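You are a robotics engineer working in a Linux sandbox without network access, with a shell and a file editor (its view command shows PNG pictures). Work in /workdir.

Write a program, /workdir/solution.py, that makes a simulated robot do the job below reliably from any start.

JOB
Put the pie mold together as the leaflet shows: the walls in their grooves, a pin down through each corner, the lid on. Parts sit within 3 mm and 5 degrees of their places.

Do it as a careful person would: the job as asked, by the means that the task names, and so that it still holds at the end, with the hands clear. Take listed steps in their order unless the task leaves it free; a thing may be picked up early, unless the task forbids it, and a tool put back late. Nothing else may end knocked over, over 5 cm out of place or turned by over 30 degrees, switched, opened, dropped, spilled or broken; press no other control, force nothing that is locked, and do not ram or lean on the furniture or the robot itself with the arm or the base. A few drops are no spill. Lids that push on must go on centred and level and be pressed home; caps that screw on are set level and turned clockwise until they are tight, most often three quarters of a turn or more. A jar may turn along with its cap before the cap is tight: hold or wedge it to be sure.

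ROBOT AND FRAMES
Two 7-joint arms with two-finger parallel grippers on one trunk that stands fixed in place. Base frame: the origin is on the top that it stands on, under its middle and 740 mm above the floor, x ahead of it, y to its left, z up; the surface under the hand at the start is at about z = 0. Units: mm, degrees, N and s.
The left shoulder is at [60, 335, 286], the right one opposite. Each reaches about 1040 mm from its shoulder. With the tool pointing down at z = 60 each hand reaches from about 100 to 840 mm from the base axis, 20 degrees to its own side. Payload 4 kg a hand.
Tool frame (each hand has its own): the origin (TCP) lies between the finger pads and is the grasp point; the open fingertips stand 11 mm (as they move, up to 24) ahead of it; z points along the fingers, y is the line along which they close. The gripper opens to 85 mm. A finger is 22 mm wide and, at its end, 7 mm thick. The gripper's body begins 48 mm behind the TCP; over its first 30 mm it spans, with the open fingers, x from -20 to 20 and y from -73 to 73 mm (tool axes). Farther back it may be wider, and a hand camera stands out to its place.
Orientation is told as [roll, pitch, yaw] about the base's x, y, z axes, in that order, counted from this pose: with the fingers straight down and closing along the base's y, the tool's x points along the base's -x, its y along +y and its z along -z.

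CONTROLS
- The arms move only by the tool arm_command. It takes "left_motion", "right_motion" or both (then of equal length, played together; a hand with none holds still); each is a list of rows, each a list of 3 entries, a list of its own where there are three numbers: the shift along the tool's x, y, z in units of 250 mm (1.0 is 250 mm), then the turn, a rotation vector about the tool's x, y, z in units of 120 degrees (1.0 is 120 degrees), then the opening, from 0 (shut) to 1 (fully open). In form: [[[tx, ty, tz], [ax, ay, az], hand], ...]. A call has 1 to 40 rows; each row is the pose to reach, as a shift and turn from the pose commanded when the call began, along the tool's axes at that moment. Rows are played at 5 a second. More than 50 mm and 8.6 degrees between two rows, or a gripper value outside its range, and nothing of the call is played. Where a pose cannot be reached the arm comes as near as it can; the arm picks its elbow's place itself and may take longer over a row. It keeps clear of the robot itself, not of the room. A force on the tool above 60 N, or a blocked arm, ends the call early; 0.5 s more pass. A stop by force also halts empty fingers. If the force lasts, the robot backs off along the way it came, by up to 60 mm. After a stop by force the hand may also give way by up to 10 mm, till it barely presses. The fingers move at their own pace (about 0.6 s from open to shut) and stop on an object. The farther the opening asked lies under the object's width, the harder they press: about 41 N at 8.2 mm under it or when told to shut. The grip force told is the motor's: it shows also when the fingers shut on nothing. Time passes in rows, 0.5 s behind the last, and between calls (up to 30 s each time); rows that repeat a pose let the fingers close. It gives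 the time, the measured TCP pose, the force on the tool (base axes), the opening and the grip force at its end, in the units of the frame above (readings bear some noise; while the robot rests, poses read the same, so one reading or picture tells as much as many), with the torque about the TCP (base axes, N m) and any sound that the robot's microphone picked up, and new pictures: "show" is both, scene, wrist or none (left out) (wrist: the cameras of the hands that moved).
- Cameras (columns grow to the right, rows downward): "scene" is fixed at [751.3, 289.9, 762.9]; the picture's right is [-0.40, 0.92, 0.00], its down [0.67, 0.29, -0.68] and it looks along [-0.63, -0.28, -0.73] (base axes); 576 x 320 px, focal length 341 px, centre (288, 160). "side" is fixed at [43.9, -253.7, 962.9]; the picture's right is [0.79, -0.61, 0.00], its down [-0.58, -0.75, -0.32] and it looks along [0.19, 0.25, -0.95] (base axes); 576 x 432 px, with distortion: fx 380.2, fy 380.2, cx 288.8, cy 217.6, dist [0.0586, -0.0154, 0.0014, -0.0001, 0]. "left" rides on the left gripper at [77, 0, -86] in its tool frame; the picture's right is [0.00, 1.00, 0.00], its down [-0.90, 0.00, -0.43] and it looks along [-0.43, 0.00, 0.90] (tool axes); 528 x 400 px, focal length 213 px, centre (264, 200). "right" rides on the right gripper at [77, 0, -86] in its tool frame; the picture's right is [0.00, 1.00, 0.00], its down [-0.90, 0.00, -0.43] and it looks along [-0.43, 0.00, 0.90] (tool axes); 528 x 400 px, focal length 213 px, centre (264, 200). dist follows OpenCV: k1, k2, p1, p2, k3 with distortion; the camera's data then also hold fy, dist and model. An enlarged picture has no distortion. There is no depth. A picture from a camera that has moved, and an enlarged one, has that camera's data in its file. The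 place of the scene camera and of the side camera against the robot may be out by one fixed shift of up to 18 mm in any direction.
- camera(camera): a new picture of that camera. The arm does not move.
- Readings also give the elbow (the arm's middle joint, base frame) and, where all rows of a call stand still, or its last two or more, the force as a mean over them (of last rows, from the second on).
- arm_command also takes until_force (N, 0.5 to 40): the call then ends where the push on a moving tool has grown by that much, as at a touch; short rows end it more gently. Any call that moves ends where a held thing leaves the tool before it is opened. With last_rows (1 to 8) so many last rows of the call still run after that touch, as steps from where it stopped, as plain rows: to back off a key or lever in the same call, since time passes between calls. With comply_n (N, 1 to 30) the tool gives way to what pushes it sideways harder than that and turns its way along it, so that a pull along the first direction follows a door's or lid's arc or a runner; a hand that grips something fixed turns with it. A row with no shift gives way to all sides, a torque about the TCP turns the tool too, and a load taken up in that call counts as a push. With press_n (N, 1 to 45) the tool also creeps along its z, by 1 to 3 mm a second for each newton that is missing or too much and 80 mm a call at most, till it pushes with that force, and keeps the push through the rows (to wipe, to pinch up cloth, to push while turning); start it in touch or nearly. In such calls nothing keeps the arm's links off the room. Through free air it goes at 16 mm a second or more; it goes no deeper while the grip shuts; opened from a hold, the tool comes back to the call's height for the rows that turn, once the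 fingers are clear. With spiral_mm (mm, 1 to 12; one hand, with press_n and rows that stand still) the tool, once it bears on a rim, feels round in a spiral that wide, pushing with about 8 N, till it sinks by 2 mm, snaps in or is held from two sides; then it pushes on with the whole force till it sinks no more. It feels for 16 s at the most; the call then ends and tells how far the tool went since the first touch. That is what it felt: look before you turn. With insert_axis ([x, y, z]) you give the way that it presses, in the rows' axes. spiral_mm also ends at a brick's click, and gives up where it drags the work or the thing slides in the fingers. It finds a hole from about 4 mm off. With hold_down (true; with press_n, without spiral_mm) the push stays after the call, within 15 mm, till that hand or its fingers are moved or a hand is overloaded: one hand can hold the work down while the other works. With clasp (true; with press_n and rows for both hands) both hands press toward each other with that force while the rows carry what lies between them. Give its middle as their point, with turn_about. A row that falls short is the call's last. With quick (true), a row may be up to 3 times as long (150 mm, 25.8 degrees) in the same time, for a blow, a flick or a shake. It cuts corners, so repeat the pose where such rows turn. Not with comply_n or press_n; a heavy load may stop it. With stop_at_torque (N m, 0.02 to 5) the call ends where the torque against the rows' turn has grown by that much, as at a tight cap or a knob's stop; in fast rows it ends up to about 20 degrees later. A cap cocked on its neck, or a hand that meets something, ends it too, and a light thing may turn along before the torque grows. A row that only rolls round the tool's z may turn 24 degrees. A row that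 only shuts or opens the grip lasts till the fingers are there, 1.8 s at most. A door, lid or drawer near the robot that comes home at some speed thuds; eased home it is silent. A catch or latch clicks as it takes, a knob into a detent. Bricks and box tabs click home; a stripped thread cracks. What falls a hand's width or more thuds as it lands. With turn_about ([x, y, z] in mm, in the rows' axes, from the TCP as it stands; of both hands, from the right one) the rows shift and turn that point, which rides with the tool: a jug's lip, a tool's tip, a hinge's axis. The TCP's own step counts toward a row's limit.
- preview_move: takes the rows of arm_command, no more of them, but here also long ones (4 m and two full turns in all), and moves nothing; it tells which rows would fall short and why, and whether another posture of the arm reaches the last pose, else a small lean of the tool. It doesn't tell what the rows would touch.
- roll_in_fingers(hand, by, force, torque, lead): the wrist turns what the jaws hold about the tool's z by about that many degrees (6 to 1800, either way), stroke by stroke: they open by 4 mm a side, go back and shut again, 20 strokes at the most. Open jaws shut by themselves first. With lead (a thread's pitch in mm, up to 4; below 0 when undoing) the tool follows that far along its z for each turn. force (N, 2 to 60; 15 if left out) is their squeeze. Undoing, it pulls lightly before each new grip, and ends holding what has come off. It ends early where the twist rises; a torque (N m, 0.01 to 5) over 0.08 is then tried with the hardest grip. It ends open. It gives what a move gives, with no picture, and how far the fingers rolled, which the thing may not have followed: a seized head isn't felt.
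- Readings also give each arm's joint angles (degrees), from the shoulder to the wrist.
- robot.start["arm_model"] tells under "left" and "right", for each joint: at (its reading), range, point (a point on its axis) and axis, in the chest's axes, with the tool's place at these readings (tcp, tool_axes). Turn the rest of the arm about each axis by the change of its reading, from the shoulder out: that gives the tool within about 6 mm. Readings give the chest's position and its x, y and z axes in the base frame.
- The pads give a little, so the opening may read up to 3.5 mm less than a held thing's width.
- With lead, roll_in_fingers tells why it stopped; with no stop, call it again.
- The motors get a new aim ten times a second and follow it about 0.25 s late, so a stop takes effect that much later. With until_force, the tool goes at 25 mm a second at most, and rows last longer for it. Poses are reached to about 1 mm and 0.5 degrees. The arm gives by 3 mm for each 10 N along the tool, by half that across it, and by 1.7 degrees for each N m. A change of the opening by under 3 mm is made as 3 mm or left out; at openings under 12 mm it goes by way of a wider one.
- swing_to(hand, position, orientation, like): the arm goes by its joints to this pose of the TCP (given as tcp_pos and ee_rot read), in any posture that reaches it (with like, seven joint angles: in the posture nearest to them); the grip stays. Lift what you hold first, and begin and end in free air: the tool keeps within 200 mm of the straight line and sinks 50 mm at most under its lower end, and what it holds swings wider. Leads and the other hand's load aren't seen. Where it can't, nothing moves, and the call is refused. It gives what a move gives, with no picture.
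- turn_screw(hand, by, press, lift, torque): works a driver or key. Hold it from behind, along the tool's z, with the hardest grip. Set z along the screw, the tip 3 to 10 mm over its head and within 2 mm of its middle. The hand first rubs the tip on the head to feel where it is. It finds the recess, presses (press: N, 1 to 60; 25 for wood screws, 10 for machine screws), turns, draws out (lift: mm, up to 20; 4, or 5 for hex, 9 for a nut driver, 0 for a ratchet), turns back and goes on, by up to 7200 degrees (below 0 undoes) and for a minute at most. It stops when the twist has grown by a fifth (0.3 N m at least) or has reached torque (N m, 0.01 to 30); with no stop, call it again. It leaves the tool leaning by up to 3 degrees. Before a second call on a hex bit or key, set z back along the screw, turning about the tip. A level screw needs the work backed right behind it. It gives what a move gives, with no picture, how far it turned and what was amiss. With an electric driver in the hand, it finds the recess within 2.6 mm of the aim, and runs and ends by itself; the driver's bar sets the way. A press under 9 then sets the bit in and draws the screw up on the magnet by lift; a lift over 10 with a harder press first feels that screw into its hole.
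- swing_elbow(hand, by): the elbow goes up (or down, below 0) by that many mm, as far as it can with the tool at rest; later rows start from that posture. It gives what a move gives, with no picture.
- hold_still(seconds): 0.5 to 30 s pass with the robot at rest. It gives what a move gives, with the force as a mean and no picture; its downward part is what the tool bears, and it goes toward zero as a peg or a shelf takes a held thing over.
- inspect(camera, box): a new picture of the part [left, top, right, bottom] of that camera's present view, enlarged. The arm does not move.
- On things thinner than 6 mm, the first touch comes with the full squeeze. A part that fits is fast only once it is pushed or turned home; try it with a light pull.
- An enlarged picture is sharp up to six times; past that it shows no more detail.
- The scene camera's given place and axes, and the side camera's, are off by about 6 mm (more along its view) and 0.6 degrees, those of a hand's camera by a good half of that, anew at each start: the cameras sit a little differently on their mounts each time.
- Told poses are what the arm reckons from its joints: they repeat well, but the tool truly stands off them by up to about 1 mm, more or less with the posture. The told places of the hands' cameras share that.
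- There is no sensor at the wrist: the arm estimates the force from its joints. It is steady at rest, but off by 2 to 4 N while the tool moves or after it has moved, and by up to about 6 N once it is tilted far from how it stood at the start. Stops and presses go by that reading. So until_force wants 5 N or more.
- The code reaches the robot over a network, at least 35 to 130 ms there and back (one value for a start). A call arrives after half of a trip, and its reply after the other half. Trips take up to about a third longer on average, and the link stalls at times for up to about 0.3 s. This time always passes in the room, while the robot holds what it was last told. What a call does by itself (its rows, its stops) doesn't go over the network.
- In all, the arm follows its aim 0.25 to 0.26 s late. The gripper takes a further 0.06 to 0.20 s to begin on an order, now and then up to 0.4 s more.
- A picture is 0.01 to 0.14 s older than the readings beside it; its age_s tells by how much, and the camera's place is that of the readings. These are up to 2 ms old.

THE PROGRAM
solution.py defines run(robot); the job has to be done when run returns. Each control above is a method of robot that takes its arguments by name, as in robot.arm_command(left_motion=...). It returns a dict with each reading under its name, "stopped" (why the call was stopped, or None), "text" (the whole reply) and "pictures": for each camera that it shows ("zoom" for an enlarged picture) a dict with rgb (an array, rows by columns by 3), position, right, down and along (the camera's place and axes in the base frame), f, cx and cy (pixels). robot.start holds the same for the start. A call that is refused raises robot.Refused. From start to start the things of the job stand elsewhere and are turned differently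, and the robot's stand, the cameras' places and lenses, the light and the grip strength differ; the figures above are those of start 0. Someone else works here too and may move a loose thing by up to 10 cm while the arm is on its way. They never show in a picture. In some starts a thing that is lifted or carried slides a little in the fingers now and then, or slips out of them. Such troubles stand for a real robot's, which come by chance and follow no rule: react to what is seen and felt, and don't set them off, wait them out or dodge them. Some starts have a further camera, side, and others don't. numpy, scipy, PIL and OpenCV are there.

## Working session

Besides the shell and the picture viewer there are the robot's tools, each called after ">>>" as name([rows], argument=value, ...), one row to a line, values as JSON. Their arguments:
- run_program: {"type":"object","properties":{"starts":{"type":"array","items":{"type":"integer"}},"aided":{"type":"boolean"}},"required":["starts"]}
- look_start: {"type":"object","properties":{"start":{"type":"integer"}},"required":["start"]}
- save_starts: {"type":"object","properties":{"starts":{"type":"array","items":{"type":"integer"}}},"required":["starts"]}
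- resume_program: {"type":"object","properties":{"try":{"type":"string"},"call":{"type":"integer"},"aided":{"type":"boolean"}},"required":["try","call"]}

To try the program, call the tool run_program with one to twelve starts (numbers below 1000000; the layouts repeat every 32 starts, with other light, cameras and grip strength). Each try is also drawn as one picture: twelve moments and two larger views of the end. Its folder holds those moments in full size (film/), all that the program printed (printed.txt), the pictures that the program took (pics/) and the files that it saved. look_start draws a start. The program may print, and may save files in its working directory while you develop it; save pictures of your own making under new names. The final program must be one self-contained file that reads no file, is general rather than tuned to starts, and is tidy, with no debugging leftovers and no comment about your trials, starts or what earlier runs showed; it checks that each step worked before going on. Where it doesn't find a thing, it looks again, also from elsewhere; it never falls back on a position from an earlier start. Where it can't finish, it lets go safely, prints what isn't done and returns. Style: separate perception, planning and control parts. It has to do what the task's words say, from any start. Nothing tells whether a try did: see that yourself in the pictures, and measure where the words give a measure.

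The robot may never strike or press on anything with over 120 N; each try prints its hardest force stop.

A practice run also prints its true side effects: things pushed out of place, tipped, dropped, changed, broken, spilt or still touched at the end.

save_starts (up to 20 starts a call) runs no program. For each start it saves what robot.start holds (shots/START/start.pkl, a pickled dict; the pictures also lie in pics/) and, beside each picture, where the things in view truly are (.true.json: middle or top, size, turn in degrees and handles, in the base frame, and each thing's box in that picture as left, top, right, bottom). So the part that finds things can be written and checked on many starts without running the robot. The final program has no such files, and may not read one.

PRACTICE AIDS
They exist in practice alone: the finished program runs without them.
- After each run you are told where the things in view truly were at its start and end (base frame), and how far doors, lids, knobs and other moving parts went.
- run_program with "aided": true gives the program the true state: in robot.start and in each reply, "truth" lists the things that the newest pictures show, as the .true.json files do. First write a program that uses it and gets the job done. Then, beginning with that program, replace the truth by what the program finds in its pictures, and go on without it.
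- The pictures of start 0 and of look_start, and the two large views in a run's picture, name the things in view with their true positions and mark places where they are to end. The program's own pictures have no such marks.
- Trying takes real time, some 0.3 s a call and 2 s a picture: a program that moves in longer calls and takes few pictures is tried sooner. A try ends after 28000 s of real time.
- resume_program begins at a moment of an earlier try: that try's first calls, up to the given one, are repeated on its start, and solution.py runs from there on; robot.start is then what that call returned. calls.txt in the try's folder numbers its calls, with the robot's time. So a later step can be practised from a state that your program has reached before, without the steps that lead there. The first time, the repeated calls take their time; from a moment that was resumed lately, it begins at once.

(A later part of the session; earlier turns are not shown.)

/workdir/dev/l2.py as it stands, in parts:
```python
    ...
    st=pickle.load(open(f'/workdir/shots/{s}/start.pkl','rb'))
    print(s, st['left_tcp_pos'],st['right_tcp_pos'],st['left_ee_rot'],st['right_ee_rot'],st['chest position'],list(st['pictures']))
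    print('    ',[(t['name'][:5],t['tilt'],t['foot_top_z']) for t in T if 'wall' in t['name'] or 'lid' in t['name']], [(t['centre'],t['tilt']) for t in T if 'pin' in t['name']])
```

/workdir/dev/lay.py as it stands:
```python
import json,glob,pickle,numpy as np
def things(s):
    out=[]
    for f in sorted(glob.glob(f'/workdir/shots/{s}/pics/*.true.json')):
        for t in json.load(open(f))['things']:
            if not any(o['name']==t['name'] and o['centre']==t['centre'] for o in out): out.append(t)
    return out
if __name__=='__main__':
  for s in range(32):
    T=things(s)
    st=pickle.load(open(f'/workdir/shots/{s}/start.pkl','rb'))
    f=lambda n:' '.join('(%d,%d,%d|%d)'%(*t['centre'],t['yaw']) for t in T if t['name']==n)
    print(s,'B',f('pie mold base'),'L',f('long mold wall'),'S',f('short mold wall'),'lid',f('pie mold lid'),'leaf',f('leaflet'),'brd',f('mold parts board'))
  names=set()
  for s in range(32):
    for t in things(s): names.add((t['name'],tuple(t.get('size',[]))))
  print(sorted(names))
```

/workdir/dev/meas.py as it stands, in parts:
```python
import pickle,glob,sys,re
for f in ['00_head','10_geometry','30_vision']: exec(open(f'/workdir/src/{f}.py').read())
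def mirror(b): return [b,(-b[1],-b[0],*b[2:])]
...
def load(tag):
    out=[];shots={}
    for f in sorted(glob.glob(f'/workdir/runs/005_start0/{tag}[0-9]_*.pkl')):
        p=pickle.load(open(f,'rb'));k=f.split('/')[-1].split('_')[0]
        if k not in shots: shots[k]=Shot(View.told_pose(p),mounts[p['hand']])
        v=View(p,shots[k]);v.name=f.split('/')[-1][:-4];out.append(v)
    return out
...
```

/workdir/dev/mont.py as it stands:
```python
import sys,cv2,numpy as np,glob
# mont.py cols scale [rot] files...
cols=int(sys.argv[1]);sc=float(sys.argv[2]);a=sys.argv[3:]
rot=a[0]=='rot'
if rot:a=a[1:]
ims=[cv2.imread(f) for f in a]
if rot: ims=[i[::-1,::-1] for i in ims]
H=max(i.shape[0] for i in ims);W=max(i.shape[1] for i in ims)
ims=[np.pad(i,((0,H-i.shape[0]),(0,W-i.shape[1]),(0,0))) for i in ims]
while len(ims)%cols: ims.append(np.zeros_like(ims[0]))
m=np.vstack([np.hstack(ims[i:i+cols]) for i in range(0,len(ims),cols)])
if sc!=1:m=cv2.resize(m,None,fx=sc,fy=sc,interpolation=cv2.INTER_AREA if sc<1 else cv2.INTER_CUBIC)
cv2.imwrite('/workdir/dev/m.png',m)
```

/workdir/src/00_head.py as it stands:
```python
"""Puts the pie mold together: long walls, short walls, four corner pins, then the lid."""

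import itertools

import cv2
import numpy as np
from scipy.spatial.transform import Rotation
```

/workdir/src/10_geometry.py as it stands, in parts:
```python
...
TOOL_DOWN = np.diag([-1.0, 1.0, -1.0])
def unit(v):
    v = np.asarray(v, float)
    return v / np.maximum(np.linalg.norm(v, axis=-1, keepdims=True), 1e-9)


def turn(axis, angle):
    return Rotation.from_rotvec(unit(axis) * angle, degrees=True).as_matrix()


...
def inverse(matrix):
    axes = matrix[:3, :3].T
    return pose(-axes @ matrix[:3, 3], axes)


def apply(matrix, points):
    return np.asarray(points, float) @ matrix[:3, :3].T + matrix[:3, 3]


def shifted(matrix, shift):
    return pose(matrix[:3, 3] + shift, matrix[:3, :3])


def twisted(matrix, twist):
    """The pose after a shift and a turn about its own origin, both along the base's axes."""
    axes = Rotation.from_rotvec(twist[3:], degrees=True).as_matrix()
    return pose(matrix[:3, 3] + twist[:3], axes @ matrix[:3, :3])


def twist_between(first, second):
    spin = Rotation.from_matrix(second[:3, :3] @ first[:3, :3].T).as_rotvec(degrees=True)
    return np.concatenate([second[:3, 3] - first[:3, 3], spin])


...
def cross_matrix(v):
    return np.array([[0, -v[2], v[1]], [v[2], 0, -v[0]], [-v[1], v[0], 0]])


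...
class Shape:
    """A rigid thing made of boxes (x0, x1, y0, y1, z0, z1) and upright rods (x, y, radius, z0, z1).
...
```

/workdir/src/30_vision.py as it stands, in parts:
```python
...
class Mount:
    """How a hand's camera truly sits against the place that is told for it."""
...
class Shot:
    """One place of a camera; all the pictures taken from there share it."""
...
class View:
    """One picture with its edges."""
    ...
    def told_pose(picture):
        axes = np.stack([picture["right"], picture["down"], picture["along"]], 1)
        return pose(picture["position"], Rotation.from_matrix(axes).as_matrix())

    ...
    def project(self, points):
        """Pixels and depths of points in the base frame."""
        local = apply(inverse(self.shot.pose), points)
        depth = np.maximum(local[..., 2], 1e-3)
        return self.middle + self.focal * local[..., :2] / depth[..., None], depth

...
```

View /workdir/dev/m.png

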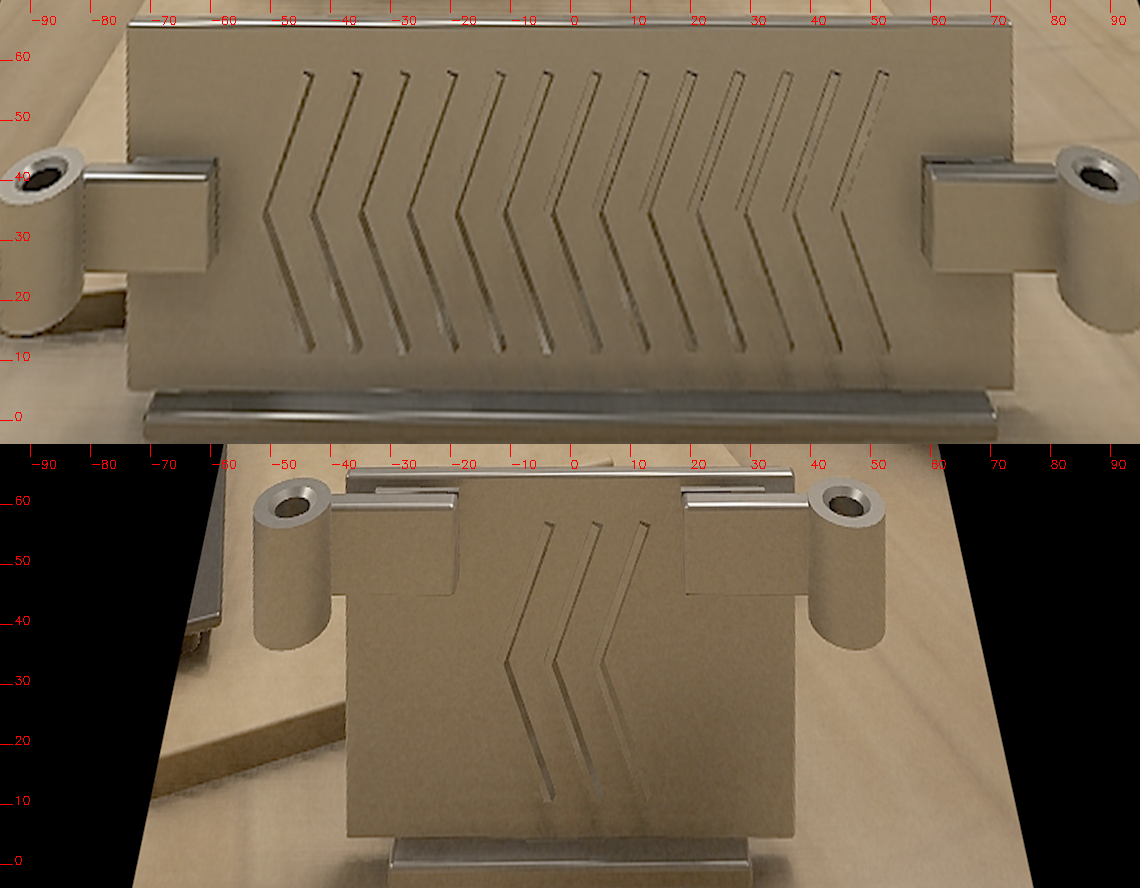

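```bash
cd /workdir/dev; python3 mont.py 2 1 ../shots/18/pics/000_scene.png ../shots/18/pics/000_right.png ../shots/18/pics/000_left.png ../shots/1/pics/000_side.png; python3 - <<'E'
import pickle,numpy as np
from lay import *
np.set_printoptions(suppress=True,precision=3,linewidth=150)
for s in [0,1,2,3,4,5,6,7,18,19,30]:
    st=pickle.load(open(f'/workdir/shots/{s}/start.pkl','rb'));P=st['pictures']
    print(s,P['scene']['position'],P['side']['position'],[(P[h]['f'],P[h]['rgb'].shape[:2],np.round(P[h]['position']-st[h+'_tcp_pos'],1).tolist(),P[h]['along'].tolist()) for h in('left',)],P['right']['f'],[ (t['name'][:6],t['centre']) for t in things(s) if 'bun' in t['name']][:1])
E
```

```text
0 [751.3 289.9 762.9] [  43.9 -253.7  962.9] [(213.1, (400, 528), [-76.3, -0.8, 85.8], [0.4299, -0.0006, -0.9029])] 213.1 [('sweet ', [857.0, 109.0, 286.0])]
1 [386.7 825.5 645.9] [   8.2 -212.2  994.2] [(213.1, (400, 528), [-77.7, 0.4, 86.0], [0.431, 0.0013, -0.9023])] 213.1 [('sweet ', [807.0, 159.0, 286.0])]
2 [-169.2 -400.5  871.2] [   3.7  203.5 1075.3] [(213.1, (400, 528), [-77.2, 0.1, 86.1], [0.4296, -0.0004, -0.903])] 213.1 [('sweet ', [872.0, -17.0, 284.0])]
3 [-123.8 -400.8  915.2] [-288.7  -28.1 1366.2] [(213.1, (400, 528), [-77.2, -0.3, 86.2], [0.4291, -0.0024, -0.9032])] 213.1 []
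4 [-208.1 -409.3  799.1] [ -50.4  127.2 1013.8] [(213.1, (400, 528), [-77.5, 0.6, 86.1], [0.4313, 0.0005, -0.9022])] 213.1 [('sweet ', [857.0, 109.0, 286.0])]
5 [-212.2 -406.9  781.3] [-241.  -115.8 1336.4] [(213.1, (400, 528), [-77.2, -0.2, 85.9], [0.4298, -0.0008, -0.9029])] 213.1 [('sweet ', [807.0, 159.0, 286.0])]
6 [-196.8 -482.4  763.9] [-202.8 -153.3 1348.1] [(213.1, (400, 528), [-78.0, 1.0, 85.7], [0.4326, 0.0002, -0.9016])] 213.1 [('sweet ', [857.0, 109.0, 286.0])]
7 [346.3 857.  625. ] [ -14.9   -4.4 1049.2] [(213.1, (400, 528), [-76.4, -0.2, 86.2], [0.4305, -0.001, -0.9025])] 213.1 [('sweet ', [857.0, 109.0, 286.0])]
18 [1162.2  164.   728.7] [ 596.2  285.7 1028.8] [(213.1, (400, 528), [-76.7, 1.2, 85.9], [0.4308, 0.0002, -0.9024])] 213.1 [('sweet ', [509.0, -557.0, 286.0])]
19 [ -66.6 -646.1 1174.6] [-206.1   18.8 1339.4] [(213.1, (400, 528), [-76.9, 0.6, 86.0], [0.4306, -0.0001, -0.9026])] 213.1 [('sweet ', [857.0, 59.0, 286.0])]
30 [-169.9 -447.7  768.9] [-173.9   10.4 1354.7] [(213.1, (400, 528), [-77.5, 0.5, 85.9], [0.4318, -0.0017, -0.902])] 213.1 [('sweet ', [807.0, 159.0, 286.0])]
```

View /workdir/dev/m.png

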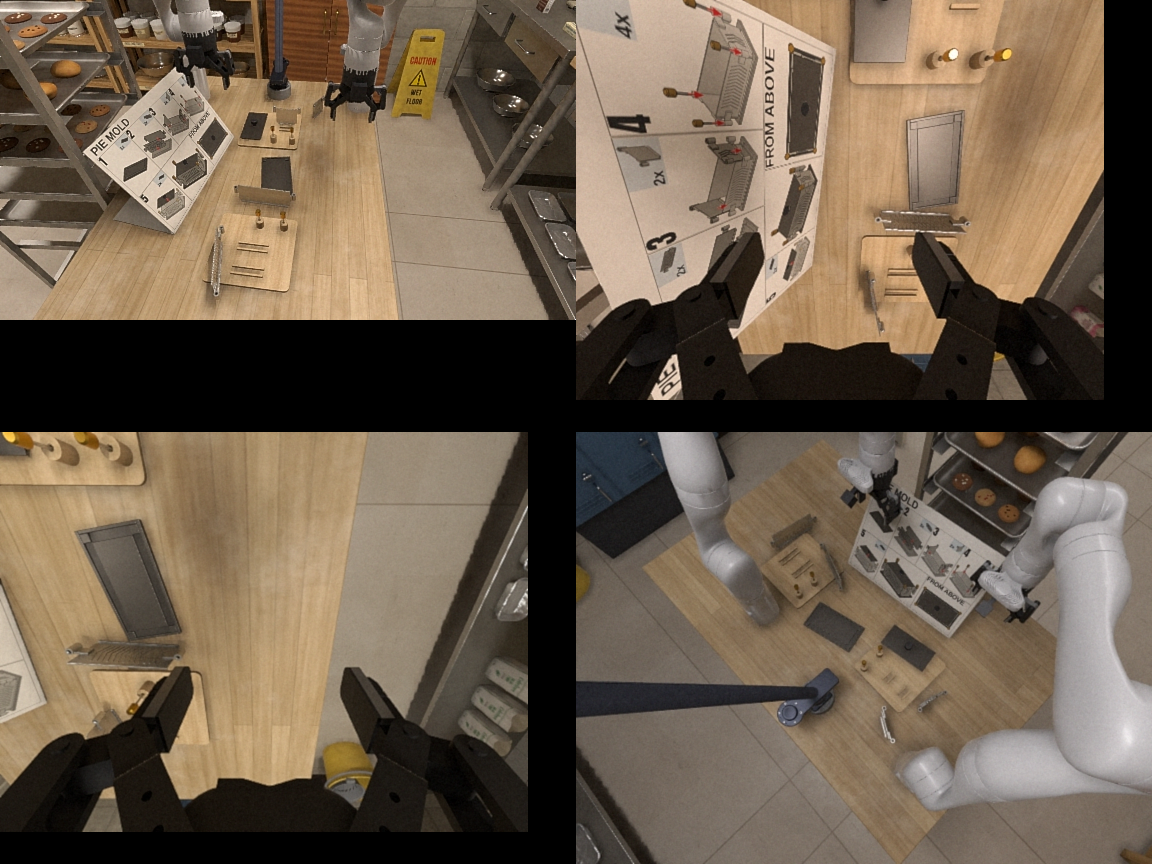

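```bash
cd /workdir && cat > src/20_parts.py <<'E'
# ======================================================================================
# The kit: shapes of the parts, and their places on the base
# ======================================================================================

WALL_HEIGHT, WALL_THICKNESS = 66.0, 2.5
GROOVE_FLOOR, BOARD_TOP = 4.0, 8.0
CORNER = np.array([84.25, 44.25])
PIN_LENGTH, PIN_SHAFT, PIN_HEAD_WIDTH = 68.0, 48.0, 14.0
LID_HEIGHT, LID_LIP, KNOB_WIDTH = 32.0, 5.0, 23.5


def wall_shape(plate, foot, knuckle, knuckle_low, chevrons):
    """Origin under the middle of the foot, x along the wall, y out of the mold, z up."""
    boxes = [(-foot, foot, -5.7, 5.7, 0, 3.8), (-plate, plate, -1.25, 1.25, 3.8, WALL_HEIGHT)]
    rods, circles, strokes = [], [], []
    for end in (-1, 1):
        boxes.append((end * (knuckle - 25.4), end * (knuckle - 5.5), 2.5, 5.1, knuckle_low + 1.9, knuckle_low + 17.7))
        rods.append((end * knuckle, 7.9, 6.1, knuckle_low, knuckle_low + 19.3))
        circles.append((end * knuckle, 7.9, 3.8, knuckle_low + 19.3, 1))
    for x in 8.0 * np.arange(-chevrons, chevrons + 1):
        strokes += [((x - 3, 1.6, 34), (x + 4.5, 1.6, z), Y) for z in (11, 57.5)]
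    shape = Shape(boxes, rods, circles, strokes, bevel=0.4)
    shape.half_plate, shape.knuckle_top = plate, np.array([knuckle, 7.9, knuckle_low + 19.3])
    return shape


def base_shape():
    boxes = [(-87.5, 87.5, -47.5, 47.5, 0, GROOVE_FLOOR), (-70.2, 70.2, -29.8, 29.8, GROOVE_FLOOR, 8)]
    for side in (-1, 1):
        boxes += [(-87.5, 87.5, side * 42.7, side * 47.5, GROOVE_FLOOR, 8),
                  (side * 82.7, side * 87.5, -42.7, 42.7, GROOVE_FLOOR, 8)]
        boxes += [(side * 70.6, side * 82.7, end * 30.6, end * 42.7, GROOVE_FLOOR, 8) for end in (-1, 1)]
    return Shape(boxes, bevel=0.8, spacing=4.0)


LONG_WALL = wall_shape(74.4, 69.8, CORNER[0], 25.8, 6)
SHORT_WALL = wall_shape(37.6, 29.6, CORNER[1], 45.7, 1)
BASE = base_shape()
LID = Shape([(-78, 78, -38, 38, LID_LIP, 8), (-74.3, 74.3, -34, 34, 0, LID_LIP)],
            [(0, 0, 6.5, 8, 16), (0, 0, KNOB_WIDTH / 2, 16, LID_HEIGHT)], bevel=0.8, rod_bevels=[(0, 0), (3, 3)])
PIN = Shape([], [(0, 0, 2.2, 0, PIN_SHAFT), (0, 0, PIN_HEAD_WIDTH / 2, PIN_SHAFT, PIN_LENGTH)],
            rod_bevels=[(2.0, 0), (0.5, 2.8)], spacing=1.5)
E
cat > src/50_arm.py <<'E'
# ======================================================================================
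# Planning: the arms' kinematics
# ======================================================================================

class Chain:
    """One arm's joints."""

    def __init__(self, model, chest):
        self.at, self.limits = np.array(model["at"]), np.array(model["range"])
        self.points = apply(chest, model["point"])
        self.axes = unit(np.array(model["axis"]) @ chest[:3, :3].T)
        self.tool = chest @ pose(model["tcp"], Rotation.from_matrix(np.array(model["tool_axes"]).T).as_matrix())
        self.root = self.points[0] * [1, 1, 0]

    def forward(self, joints):
        """For rows of joint angles: the tool's place and axes, and each joint's point and axis."""
        axes, shift = np.tile(np.eye(3), (len(joints), 1, 1)), np.zeros((len(joints), 3))
        points, directions = [], []
        for point, axis, angle in zip(self.points, self.axes, np.radians(joints - self.at).T):
            points.append(axes @ point + shift)
            directions.append(axes @ axis)
            cross = cross_matrix(axis)
            axes = axes @ (np.eye(3) + np.sin(angle)[:, None, None] * cross + (1 - np.cos(angle))[:, None, None] * (cross @ cross))
            shift = points[-1] - axes @ point
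        return axes @ self.tool[:3, 3] + shift, axes @ self.tool[:3, :3], np.stack(points, 1), np.stack(directions, 1)

    def solve(self, targets, joints, rounds=25):
        """Joint angles that reach each target from a first guess each, and whether they do."""
        targets, joints = np.asarray(targets), np.array(joints, float)
        for _ in range(rounds):
            place, axes, points, directions = self.forward(joints)
            spin = Rotation.from_matrix(targets[:, :3, :3] @ axes.transpose(0, 2, 1)).as_rotvec()
            error = np.hstack([(targets[:, :3, 3] - place) / 300, spin])
            jacobian = np.concatenate([np.cross(directions, place[:, None] - points) / 300, directions], 2)
            square = jacobian.transpose(0, 2, 1) @ jacobian + 0.002 * np.eye(6)
            step = np.degrees(jacobian @ np.linalg.solve(square, error[..., None]))[..., 0]
            joints += step / np.maximum(1, np.abs(step).max(1, keepdims=True) / 30)
        return joints, np.abs(error).max(1) < 0.003

    def strain(self, joints):
        """How awkward postures are; infinite outside the joints' ranges."""
        margin = np.minimum(joints - self.limits[:, 0], self.limits[:, 1] - joints)
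        cost = (np.maximum(0, 1 - margin / [30, 20, 30, 12, 30, 15, 30]) ** 2).sum(-1) * 3
        cost += (joints[..., 0] / 150) ** 2 + (joints[..., 2] / 90) ** 2 + (joints[..., 4] / 120) ** 2
        cost += np.maximum(0, 1 - np.abs(joints[..., 5]) / 25) + np.maximum(0, 1 - joints[..., 3] / 40)
        return np.where(margin.min(-1) > 2, cost, np.inf)

    def postures(self, targets):
        """For each target several postures, with the elbow at several heights, and their strains."""
        targets = np.asarray(targets)
        wrists = targets[:, :3, 3] - WRIST_BACK * targets[:, :3, 2] - self.root
        bearing = np.degrees(np.arctan2(wrists[:, 1], wrists[:, 0])) * self.axes[0, 2]
        swivels = (0, -35, 35, -70, 70)
        seeds = np.array([[[b - 0.8 * swivel, 25, swivel, 90, 0, 65, 0] for swivel in swivels] for b in bearing]).reshape(-1, 7)
        targets = np.repeat(targets, len(swivels), 0)
        axes = self.forward(seeds)[1]
        roll = np.einsum("ni,nij->nj", targets[:, :3, 0], axes)
        seeds[:, 6] = np.degrees(np.arctan2(roll[:, 1], roll[:, 0])) * np.sign(self.axes[6] @ self.tool[:3, 2])
        joints, reached = self.solve(targets, seeds)
        joints = (joints + 180) % 360 - 180
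        strain = np.where(reached, self.strain(joints), np.inf)
        return joints.reshape(-1, len(swivels), 7), strain.reshape(-1, len(swivels))
E
cat >> src/20_parts.py <<'E'
WRIST_BACK = 309.5
E
cat > dev/ex.py <<'E'
import pickle,time
np.set_printoptions(suppress=True,precision=2,linewidth=160)
class XArm:
    def __init__(s,robot,name,state):
        s.r,s.name,s.state=robot,name,state
        st=robot.start
        s.chain=Chain(st['arm_model'][name],pose(st['chest position'])) if 'arm_model' in st else None
    @property
    def pose(s):
        o=s.state['o'];return pose(o[s.name+'_tcp_pos'],Rotation.from_euler('xyz',o[s.name+'_ee_rot'],degrees=True).as_matrix()@TOOL_DOWN)
    g=1.0
    def move(s,T,g=None,step=45,hold=0,**kw):
        if g is not None:s.g=g
        rel=inverse(s.pose)@T; d=rel[:3,3];rv=Rotation.from_matrix(rel[:3,:3]).as_rotvec(degrees=True)
        n=int(max(1,np.ceil(np.linalg.norm(d)/step),np.ceil(np.linalg.norm(rv)/8)))
        rows=[[list(d*(i+1)/n/250),list(rv*(i+1)/n/120),s.g] for i in range(n)]; rows+=[rows[-1]]*hold
        o=s.state['o']=s.r.arm_command(**{s.name+'_motion':rows},show='none',**kw)
        return o
    def swing(s,T):
        q,c=s.chain.postures([T]); i=c[0].argmin()
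        o=s.state['o']=s.r.swing_to(hand=s.name,position=T[:3,3].tolist(),orientation=Rotation.from_matrix(T[:3,:3]@TOOL_DOWN).as_euler('xyz',degrees=True).tolist(),like=q[0,i].tolist())
        print('swing',T[:3,3],q[0,i],round(c[0,i],2),o[s.name+'_joint angles'],o['stopped'],o['clock'])
    def pic(s,box=None):
        o=s.r.camera(camera=s.name) if box is None else s.r.inspect(camera=s.name,box=[int(b) for b in box])
        p=o['pictures'][s.name if box is None else 'zoom']; p.update(hand=s.name,tool=s.pose,o={k:v for k,v in s.state['o'].items() if k!='pictures'}); return p
def save(name,pic):
    pickle.dump(pic,open(name+'.pkl','wb')); cv2.imwrite(name+'.png',pic['rgb'][:,:,::-1])
def down(p,yaw=0,pitch=0): return pose(p,turn(Z,yaw)@turn(Y,pitch)@TOOL_DOWN)
E
cat src/00_head.py src/10_geometry.py src/20_parts.py src/50_arm.py dev/ex.py > solution.py; cat >> solution.py <<'E'
def run(robot):
    st={'o':robot.start}; L=XArm(robot,'left',st);R=XArm(robot,'right',st)
    R.move(shifted(R.pose,[0,0,60])); L.move(shifted(L.pose,[0,0,60]))
    L.swing(down([300,100,330],90))
    R.swing(down([300,-80,380],90,-64.5))
    for g in (1,.85,.75,.5,.2,0):
        o=L.move(L.pose,g=g,hold=5); print(g,o['left_opening'],o['left_finger_force'])
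        save('a%d'%(g*100),R.pic()); save('az%d'%(g*100),R.pic([164,100,364,252])); save('s%d'%(g*100),L.pic())
    L.move(down([300,100,330],0),g=1)
    save('b',R.pic())
    L.move(down([300,100,330],-90),g=1)
    save('c',R.pic())
    R.swing(down([200,-330,660],0))
    T=down([257,92,200],10); o=L.move(T); print(twist_between(T,L.pose))
    for i in range(3): o=L.move(T); print('again',twist_between(T,L.pose),o['left_wrist_force'])
    for d in ([0,0,-100],[0.5,0,0],[0,.5,0],[-1,-1,0],[0,0,-10],[0,0,-10],[0,0,20],[0,0,-20]):
        T=shifted(T,d); o=L.move(T,step=20); print(d,twist_between(T,L.pose),o['left_wrist_force']); st['o']=robot.hold_still(seconds=1);print('   rest',twist_between(T,L.pose),st['o']['left_wrist_force'])
    T=shifted(T,[0,0,120]);L.move(T)
    rows=[[[0,-45*(i+1)/250,0],[0,0,0],1] for i in range(11)]
    p=robot.preview_move(left_motion=rows); print(p)
    rows=[[[0,0,0],[0,0,-8*(i+1)/120],1] for i in range(30)]
    p=robot.preview_move(left_motion=rows); print(p['text'])
    rows=[[[45*(i+1)/250,0,0],[0,0,0],1] for i in range(10)]
    p=robot.preview_move(left_motion=rows); print(p['text'])
    o=L.move(down([200,-300,200],10)); print(o['text'])
E
```

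```text
(no output)
```

>>> run_program(starts=[0], aided=true)

```text
start 0: the program crashed; ended at 40 s after 33 calls; force stops 0; side effects: none; picture: runs/006_start0/film.png
truly, at the start (base frame, mm): pie mold base middle [257.0, 92.0, 4.0], turned -104.0 degrees; long mold wall middle [295.0, 304.0, 41.0], turned 0.0 degrees; short mold wall middle [264.0, -289.0, 33.0], turned 20.0 degrees; long mold wall middle [298.0, 438.0, 33.0], turned -173.0 degrees; short mold wall middle [131.0, -201.0, 33.0], turned 62.0 degrees; corner pin middle [226.0, 241.0, 42.0], turned -90.0 degrees; corner pin middle [291.0, 241.0, 42.0], turned -90.0 degrees; corner pin middle [211.0, -79.0, 42.0], turned -90.0 degrees; corner pin middle [276.0, -79.0, 42.0], turned -90.0 degrees; pie mold lid middle [357.0, -155.0, 24.0], turned -90.0 degrees; leaflet middle [540.0, -57.0, 133.0], turned -87.0 degrees; mold parts board middle [295.0, -150.0, 17.0], turned -90.0 degrees; mold parts board middle [295.0, 310.0, 17.0], turned -90.0 degrees; sweet bun middle [857.0, 109.0, 286.0]
truly, at the end (base frame, mm): pie mold base middle [257.0, 92.0, 4.0], turned -104.0 degrees; long mold wall middle [295.0, 304.0, 41.0], turned 0.0 degrees; short mold wall middle [264.0, -289.0, 33.0], turned 20.0 degrees; long mold wall middle [298.0, 438.0, 33.0], turned -173.0 degrees; short mold wall middle [131.0, -201.0, 33.0], turned 62.0 degrees; corner pin middle [226.0, 241.0, 42.0], turned -90.0 degrees; corner pin middle [291.0, 241.0, 42.0], turned -90.0 degrees; corner pin middle [211.0, -79.0, 42.0], turned -90.0 degrees; corner pin middle [276.0, -79.0, 42.0], turned -90.0 degrees; pie mold lid middle [357.0, -155.0, 24.0], turned -90.0 degrees; leaflet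 middle [540.0, -57.0, 133.0], turned -87.0 degrees; mold parts board middle [295.0, -150.0, 17.0], turned -90.0 degrees; mold parts board middle [295.0, 310.0, 17.0], turned -90.0 degrees
swing [300. 100. 330.] [ 23.98   4.28 -21.12  98.14   1.57  77.87  44.62] 0.08 [21.0, 4.6, -24.6, 98.0, 2.0, 78.0, 44.1] None 7.9
swing [300. -80. 380.] [ 10.16  -1.39  17.17 129.27 -65.21  79.52 -52.8 ] 0.34 [-9.2, -0.8, -2.1, 128.4, -65.1, 80.0, -53.0] None 18.8
1 85.3 0.1
0.85 72.3 0.1
0.75 64.5 0.1
0.5 42.4 0.1
0.2 17.2 0.1
0 0.0 30.1
Traceback (most recent call last):
  File "solution.py", line 337, in run
    R.swing(down([200,-330,660],0))
    ~~~~~~~^^^^^^^^^^^^^^^^^^^^^^^^
  File "solution.py", line 317, in swing
    o=s.state['o']=s.r.swing_to(hand=s.name,position=T[:3,3].tolist(),orientation=Rotation.from_matrix(T[:3,:3]@TOOL_DOWN).as_euler('xyz',degrees=True).tolist(),like=q[0,i].tolist())
                   ~~~~~~~~~~~~^^^^^^^^^^^^^^^^^^^^^^^^^^^^^^^^^^^^^^^^^^^^^^^^^^^^^^^^^^^^^^^^^^^^^^^^^^^^^^^^^^^^^^^^^^^^^^^^^^^^^^^^^^^^^^^^^^^^^^^^^^^^^^^^^^^^^^^^^^^^^^^^^^^^^^^
Refused: it found no way there; nothing moved
```

```bash
cd /workdir && cat > dev/g.py <<'E'
import pickle
for f in ['00_head','10_geometry','30_vision']: exec(open(f'/workdir/src/{f}.py').read())
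m=Mount();m.error=twisted(np.eye(4),np.array([2.04,1.69,-2.35,-0.2,0.16,0.34]))
out=[]
for n,ax,rng in [('a100',1,(-90,90)),('a50',1,(-90,90)),('a0',1,(-90,90)),('b',0,(-110,130))]:
    p=pickle.load(open(f'/workdir/runs/006_start0/{n}.pkl','rb')); v=View(p,Shot(View.told_pose(p),m))
    o=p['o'];T=pose(o['left_tcp_pos'],Rotation.from_euler('xyz',o['left_ee_rot'],degrees=True).as_matrix()@TOOL_DOWN)
    e=apply(inverse(T),v.eye);print(e)
    k=2
    aa,zz=np.meshgrid(np.arange(*rng,1/k),np.arange(-200,40,1/k))
    P=np.zeros(aa.shape+(3,));P[...,ax]=aa;P[...,2]=zz; P[...,1-ax]=np.sign(e[1-ax])*(8 if ax else 0)
    im=cv2.remap(v.rgb[:,:,::-1],v.project(apply(T,P))[0].astype(np.float32),None,cv2.INTER_CUBIC); im=(255*(im/255.)**.5).astype(np.uint8)
    for x in range(-100,131,20):
        for z in range(-200,41,20): cv2.circle(im,((x-rng[0])*k,(z+200)*k),1,(0,0,255) if x and z else (0,255,0),-1)
        cv2.putText(im,str(x),((x-rng[0])*k-8,475),0,.35,(0,0,255))
    for z in range(-180,41,20): cv2.putText(im,str(z),(0,(z+200)*k),0,.35,(0,0,255))
    out.append(im)
cv2.imwrite('/workdir/dev/m.png',np.hstack(out))
E
python3 dev/g.py; cd runs/006_start0; cp ../../dev/m.png ../../dev/m1.png; python3 ../../dev/mont.py 3 0.8 s100.png s50.png s0.png
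```

```text
[293.41402971   1.25266533 -20.51752158]
[293.51423199   1.25225553 -20.51769767]
[293.41423165   1.25234456 -20.51762486]
[   3.0739349  -292.57628529  -19.29159487]
```

View /workdir/dev/m1.png

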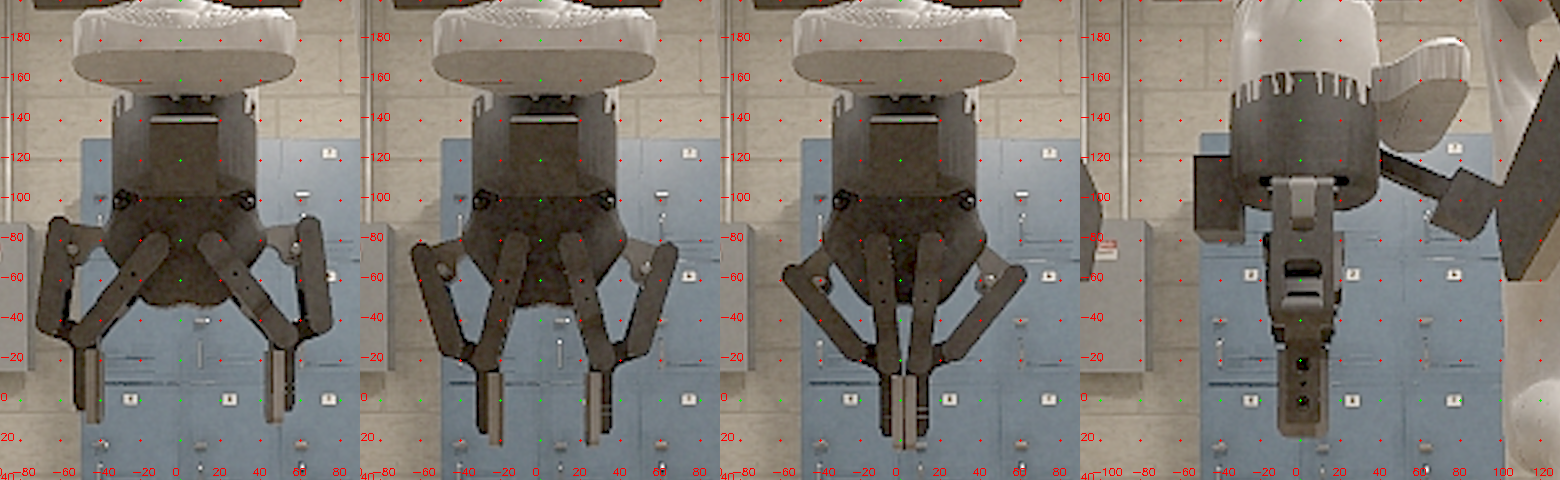

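View /workdir/dev/m.png

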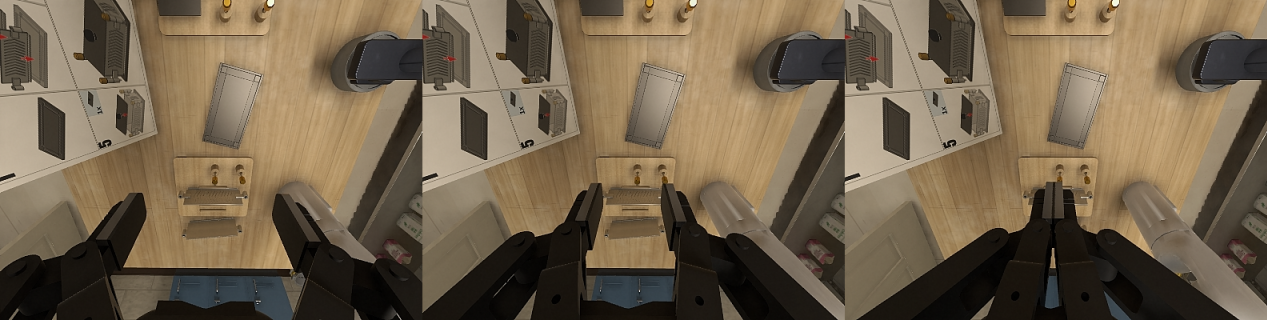

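```bash
cd /workdir && cat src/00_head.py src/10_geometry.py src/20_parts.py src/50_arm.py dev/ex.py > solution.py; cat >> solution.py <<'E'
def run(robot):
    st={'o':robot.start}; L=XArm(robot,'left',st);R=XArm(robot,'right',st)
    R.move(shifted(R.pose,[0,0,60])); L.move(shifted(L.pose,[0,0,60]))
    o=R.move(down([200,-330,660],0)); print(R.pose[:3,3],o['right_joint angles'],o['right_elbow'])
    T=down([257,92,200],10); o=L.move(T); print(twist_between(T,L.pose))
    for i in range(2): o=L.move(T); print('again',twist_between(T,L.pose),o['left_wrist_force'])
    for d in ([0,0,-100],[0.5,0,0],[0,.5,0],[-1,-1,0],[0,0,-10],[0,0,-10],[0,0,20],[0,0,-20]):
        T=shifted(T,d); o=L.move(T,step=20); a=twist_between(T,L.pose); f=o['left_wrist_force']; st['o']=robot.hold_still(seconds=1);print(d,a,f,'rest',twist_between(T,L.pose),st['o']['left_wrist_force'])
    T=shifted(T,[0,0,120]);L.move(T)
    rows=[[[0,-45*(i+1)/250,0],[0,0,0],1] for i in range(11)]
    p=robot.preview_move(left_motion=rows); print(p)
    rows=[[[0,0,0],[0,0,8*(i+1)/120],1] for i in range(30)]
    p=robot.preview_move(left_motion=rows); print(p['text'])
    rows=[[[45*(i+1)/250,0,0],[0,0,0],1] for i in range(10)]
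    p=robot.preview_move(left_motion=rows); print(p['text'])
    o=L.move(down([200,-300,200],10)); print(o['text'])
E
```

```text
(no output)
```

>>> run_program(starts=[0], aided=true)

```text
start 0: the program ran to its end; ended at 34 s after 27 calls; force stops 0; side effects: none; picture: runs/007_start0/film.png
truly, at the start (base frame, mm): pie mold base middle [257.0, 92.0, 4.0], turned -104.0 degrees; long mold wall middle [295.0, 304.0, 41.0], turned 0.0 degrees; short mold wall middle [264.0, -289.0, 33.0], turned 20.0 degrees; long mold wall middle [298.0, 438.0, 33.0], turned -173.0 degrees; short mold wall middle [131.0, -201.0, 33.0], turned 62.0 degrees; corner pin middle [226.0, 241.0, 42.0], turned -90.0 degrees; corner pin middle [291.0, 241.0, 42.0], turned -90.0 degrees; corner pin middle [211.0, -79.0, 42.0], turned -90.0 degrees; corner pin middle [276.0, -79.0, 42.0], turned -90.0 degrees; pie mold lid middle [357.0, -155.0, 24.0], turned -90.0 degrees; leaflet middle [540.0, -57.0, 133.0], turned -87.0 degrees; mold parts board middle [295.0, -150.0, 17.0], turned -90.0 degrees; mold parts board middle [295.0, 310.0, 17.0], turned -90.0 degrees; sweet bun middle [857.0, 109.0, 286.0]
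truly, at the end (base frame, mm): pie mold base middle [257.0, 92.0, 4.0], turned -104.0 degrees; long mold wall middle [295.0, 304.0, 41.0], turned 0.0 degrees; short mold wall middle [264.0, -289.0, 33.0], turned 20.0 degrees; long mold wall middle [298.0, 438.0, 33.0], turned -173.0 degrees; short mold wall middle [131.0, -201.0, 33.0], turned 62.0 degrees; corner pin middle [226.0, 241.0, 42.0], turned -90.0 degrees; corner pin middle [291.0, 241.0, 42.0], turned -90.0 degrees; corner pin middle [211.0, -79.0, 42.0], turned -90.0 degrees; corner pin middle [276.0, -79.0, 42.0], turned -90.0 degrees; pie mold lid middle [357.0, -155.0, 24.0], turned -90.0 degrees; mold parts board middle [295.0, -150.0, 17.0], turned -90.0 degrees; leaflet middle [540.0, -57.0, 133.0], turned -87.0 degrees
e': [131.0, -201.0, 33.0], 'size': [101.0, 20.0, 66.0], 'yaw': 62.0, 'tilt': 0, 'foot_top_z': [0.0, 66.0]}, {'name': 'corner pin', 'centre': [226.0, 241.0, 42.0], 'size': [14.0, 14.0, 68.0], 'yaw': -90.0, 'tilt': 2, 'foot_top_z': [8.0, 76.0]}, {'name': 'corner pin', 'centre': [291.0, 241.0, 42.0], 'size': [14.0, 14.0, 68.0], 'yaw': -90.0, 'tilt': 2, 'foot_top_z': [8.0, 76.0]}, {'name': 'corner pin', 'centre': [211.0, -79.0, 42.0], 'size': [14.0, 14.0, 68.0], 'yaw': -90.0, 'tilt': 2, 'foot_top_z': [8.0, 76.0]}, {'name': 'corner pin', 'centre': [276.0, -79.0, 42.0], 'size': [14.0, 14.0, 68.0], 'yaw': -90.0, 'tilt': 2, 'foot_top_z': [8.0, 76.0]}, {'name': 'pie mold lid', 'centre': [357.0, -155.0, 24.0], 'size': [156.0, 76.0, 32.0], 'yaw': -90.0, 'tilt': 0, 'foot_top_z': [8.0, 40.0]}, {'name': 'mold parts board', 'centre': [295.0, 310.0, 17.0], 'size': [200.0, 210.0, 34.0], 'yaw': -90.0, 'tilt': 0, 'foot_top_z': [0.0, 34.0]}, {'name': 'mold parts board', 'centre': [295.0, -150.0, 17.0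], 'size': [200.0, 210.0, 34.0], 'yaw': -90.0, 'tilt': 0, 'foot_top_z': [0.0, 34.0]}, {'name': 'leaflet', 'centre': [540.0, -57.0, 133.0], 'size': [420.0, 193.0, 265.0], 'yaw': -87.0, 'tilt': 0, 'foot_top_z': [0.0, 265.0]}], 'pictures': {}}
left hand would fall short: row 19, 20, 21, 22, 23, 24, 25, 26, 27, 28, 29, 30 (row 19: joint 6, 7 at its end (1 is at the shoulder); short by 1.0 mm and 7.0 degrees; another posture of the arm reaches the last pose)
left hand would fall short: row 6, 7, 8, 9, 10 (row 6: the arm would meet the robot's body; short by 35.0 mm and 0.0 degrees; another posture of the arm reaches the last pose)
clock: 34.2
left_tcp_pos: [205.4, -260.4, 197.8]
left_ee_rot: [0.2, 0.2, 10.0]
left_wrist_force: [0.2, 0.6, 0.1]
left_moment: [-0.41, -0.31, 0.01]
left_opening: 85.3
left_finger_force: 0.1
left_joint angles: [62.5, 50.1, -33.5, 56.0, 25.2, 80.3, 79.8]
left_elbow: [214.1, 49.1, 559.1]
left hand out of reach, approached as far as the arm can: row 9 (row 9: the arm would meet the other arm; short by 40.0 mm and 0.0 degrees)
right_tcp_pos: [295.7, -268.3, 540.1]
right_ee_rot: [0.0, 0.0, 0.0]
right_wrist_force: [-1.2, 0.0, -0.8]
right_moment: [0.2, -0.24, 0.12]
right_opening: 85.3
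right_finger_force: 0.1
right_joint angles: [-24.2, -4.9, -32.1, 66.6, -3.0, 117.5, 170.8]
right_elbow: [21.0, -320.0, 705.1]
left joints allow a turn about the tool's z of: [110.0, -10.0]
chest position: [-0.1, 0.1, 285.6]
chest axes: [[1.0, 0.0, 0.0], [0.0, 1.0, 0.0], [0.0, 0.0, 1.0]]
```

```bash
cd /workdir && cut -c1-420 runs/007_start0/printed.txt | head -14
```

```text
[ 295.4 -268.3  540.2] [-24.2, -5.0, -32.1, 66.7, -3.0, 117.5, 170.9] [21.0, -319.0, 705.1]
[ 1.   -0.5   0.6  -0.2  -0.03  0.1 ]
again [-0.5   0.1  -0.5   0.28  0.15 -0.  ] [0.4, -0.9, -0.2]
again [-0.5   0.    0.4  -0.2  -0.03  0.1 ] [-0.8, -0.9, 0.9]
[0, 0, -100] [-0.6   1.    0.   -0.03  0.2  -0.4 ] [0.0, -0.4, 0.8] rest [-0.2   1.1   0.3  -0.12  0.08 -0.4 ] [0.1, -0.4, 0.8]
[0.5, 0, 0] [ 0.5  -0.4  -0.3   0.17 -0.38  0.1 ] [-0.9, -0.1, 0.9] rest [ 0.6  -0.4  -0.2   0.17 -0.38  0.1 ] [-0.9, -0.2, 0.9]
[0, 0.5, 0] [-0.5  -0.1  -0.3  -0.02  0.1   0.1 ] [-0.5, 0.0, 0.5] rest [-0.4  -0.3  -0.2  -0.12  0.08  0.1 ] [-0.5, 0.0, 0.4]
[-1, -1, 0] [ 0.6   0.7  -0.3  -0.12  0.08  0.1 ] [-0.5, -0.1, 0.5] rest [ 0.6   0.7  -0.3  -0.12  0.08  0.1 ] [-0.4, 0.0, 0.5]
[0, 0, -10] [-0.6  -0.7   0.6   0.36  0.27  0.1 ] [0.2, 0.1, 0.9] rest [-0.9  -0.6   0.5   0.36  0.27  0.1 ] [0.0, 0.2, 1.0]
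[0, 0, -10] [-0.3  -0.1  -0.3  -0.02  0.1  -0.5 ] [0.1, -0.1, -0.2] rest [-0.1  -0.1  -0.2  -0.12  0.08 -0.4 ] [0.3, 0.0, 0.1]
[0, 0, 20] [ 0.3   0.3   0.4   0.09 -0.49  0.1 ] [-1.0, -0.5, -0.6] rest [ 0.1   0.5   0.1   0.07 -0.39  0.1 ] [-1.1, -0.7, -0.3]
[0, 0, -20] [-0.4   0.2   0.2  -0.02  0.1   0.1 ] [-0.1, -1.0, -0.9] rest [-0.4   0.2   0.   -0.12  0.08  0.1 ] [-0.4, -0.8, -1.0]
{'stopped': None, 'text': 'left hand would fall short: row 7, 8, 9, 10, 11 (row 7: the arm would meet the other arm; short by 38.0 mm and 0.0 degrees; no clear posture reaches the last pose from here; it does with the tool turned by [-30.0, -5.0, 0.0] degrees about the base axes)', 'left hand would fall short': 'row 7, 8, 9, 10, 11 (row 7: the arm would meet the other arm; short by 38.0 mm and 0.0 degrees; no clear p
left hand would fall short: row 19, 20, 21, 22, 23, 24, 25, 26, 27, 28, 29, 30 (row 19: joint 6, 7 at its end (1 is at the shoulder); short by 1.0 mm and 7.0 degrees; another posture of the arm reaches the last pose)
```

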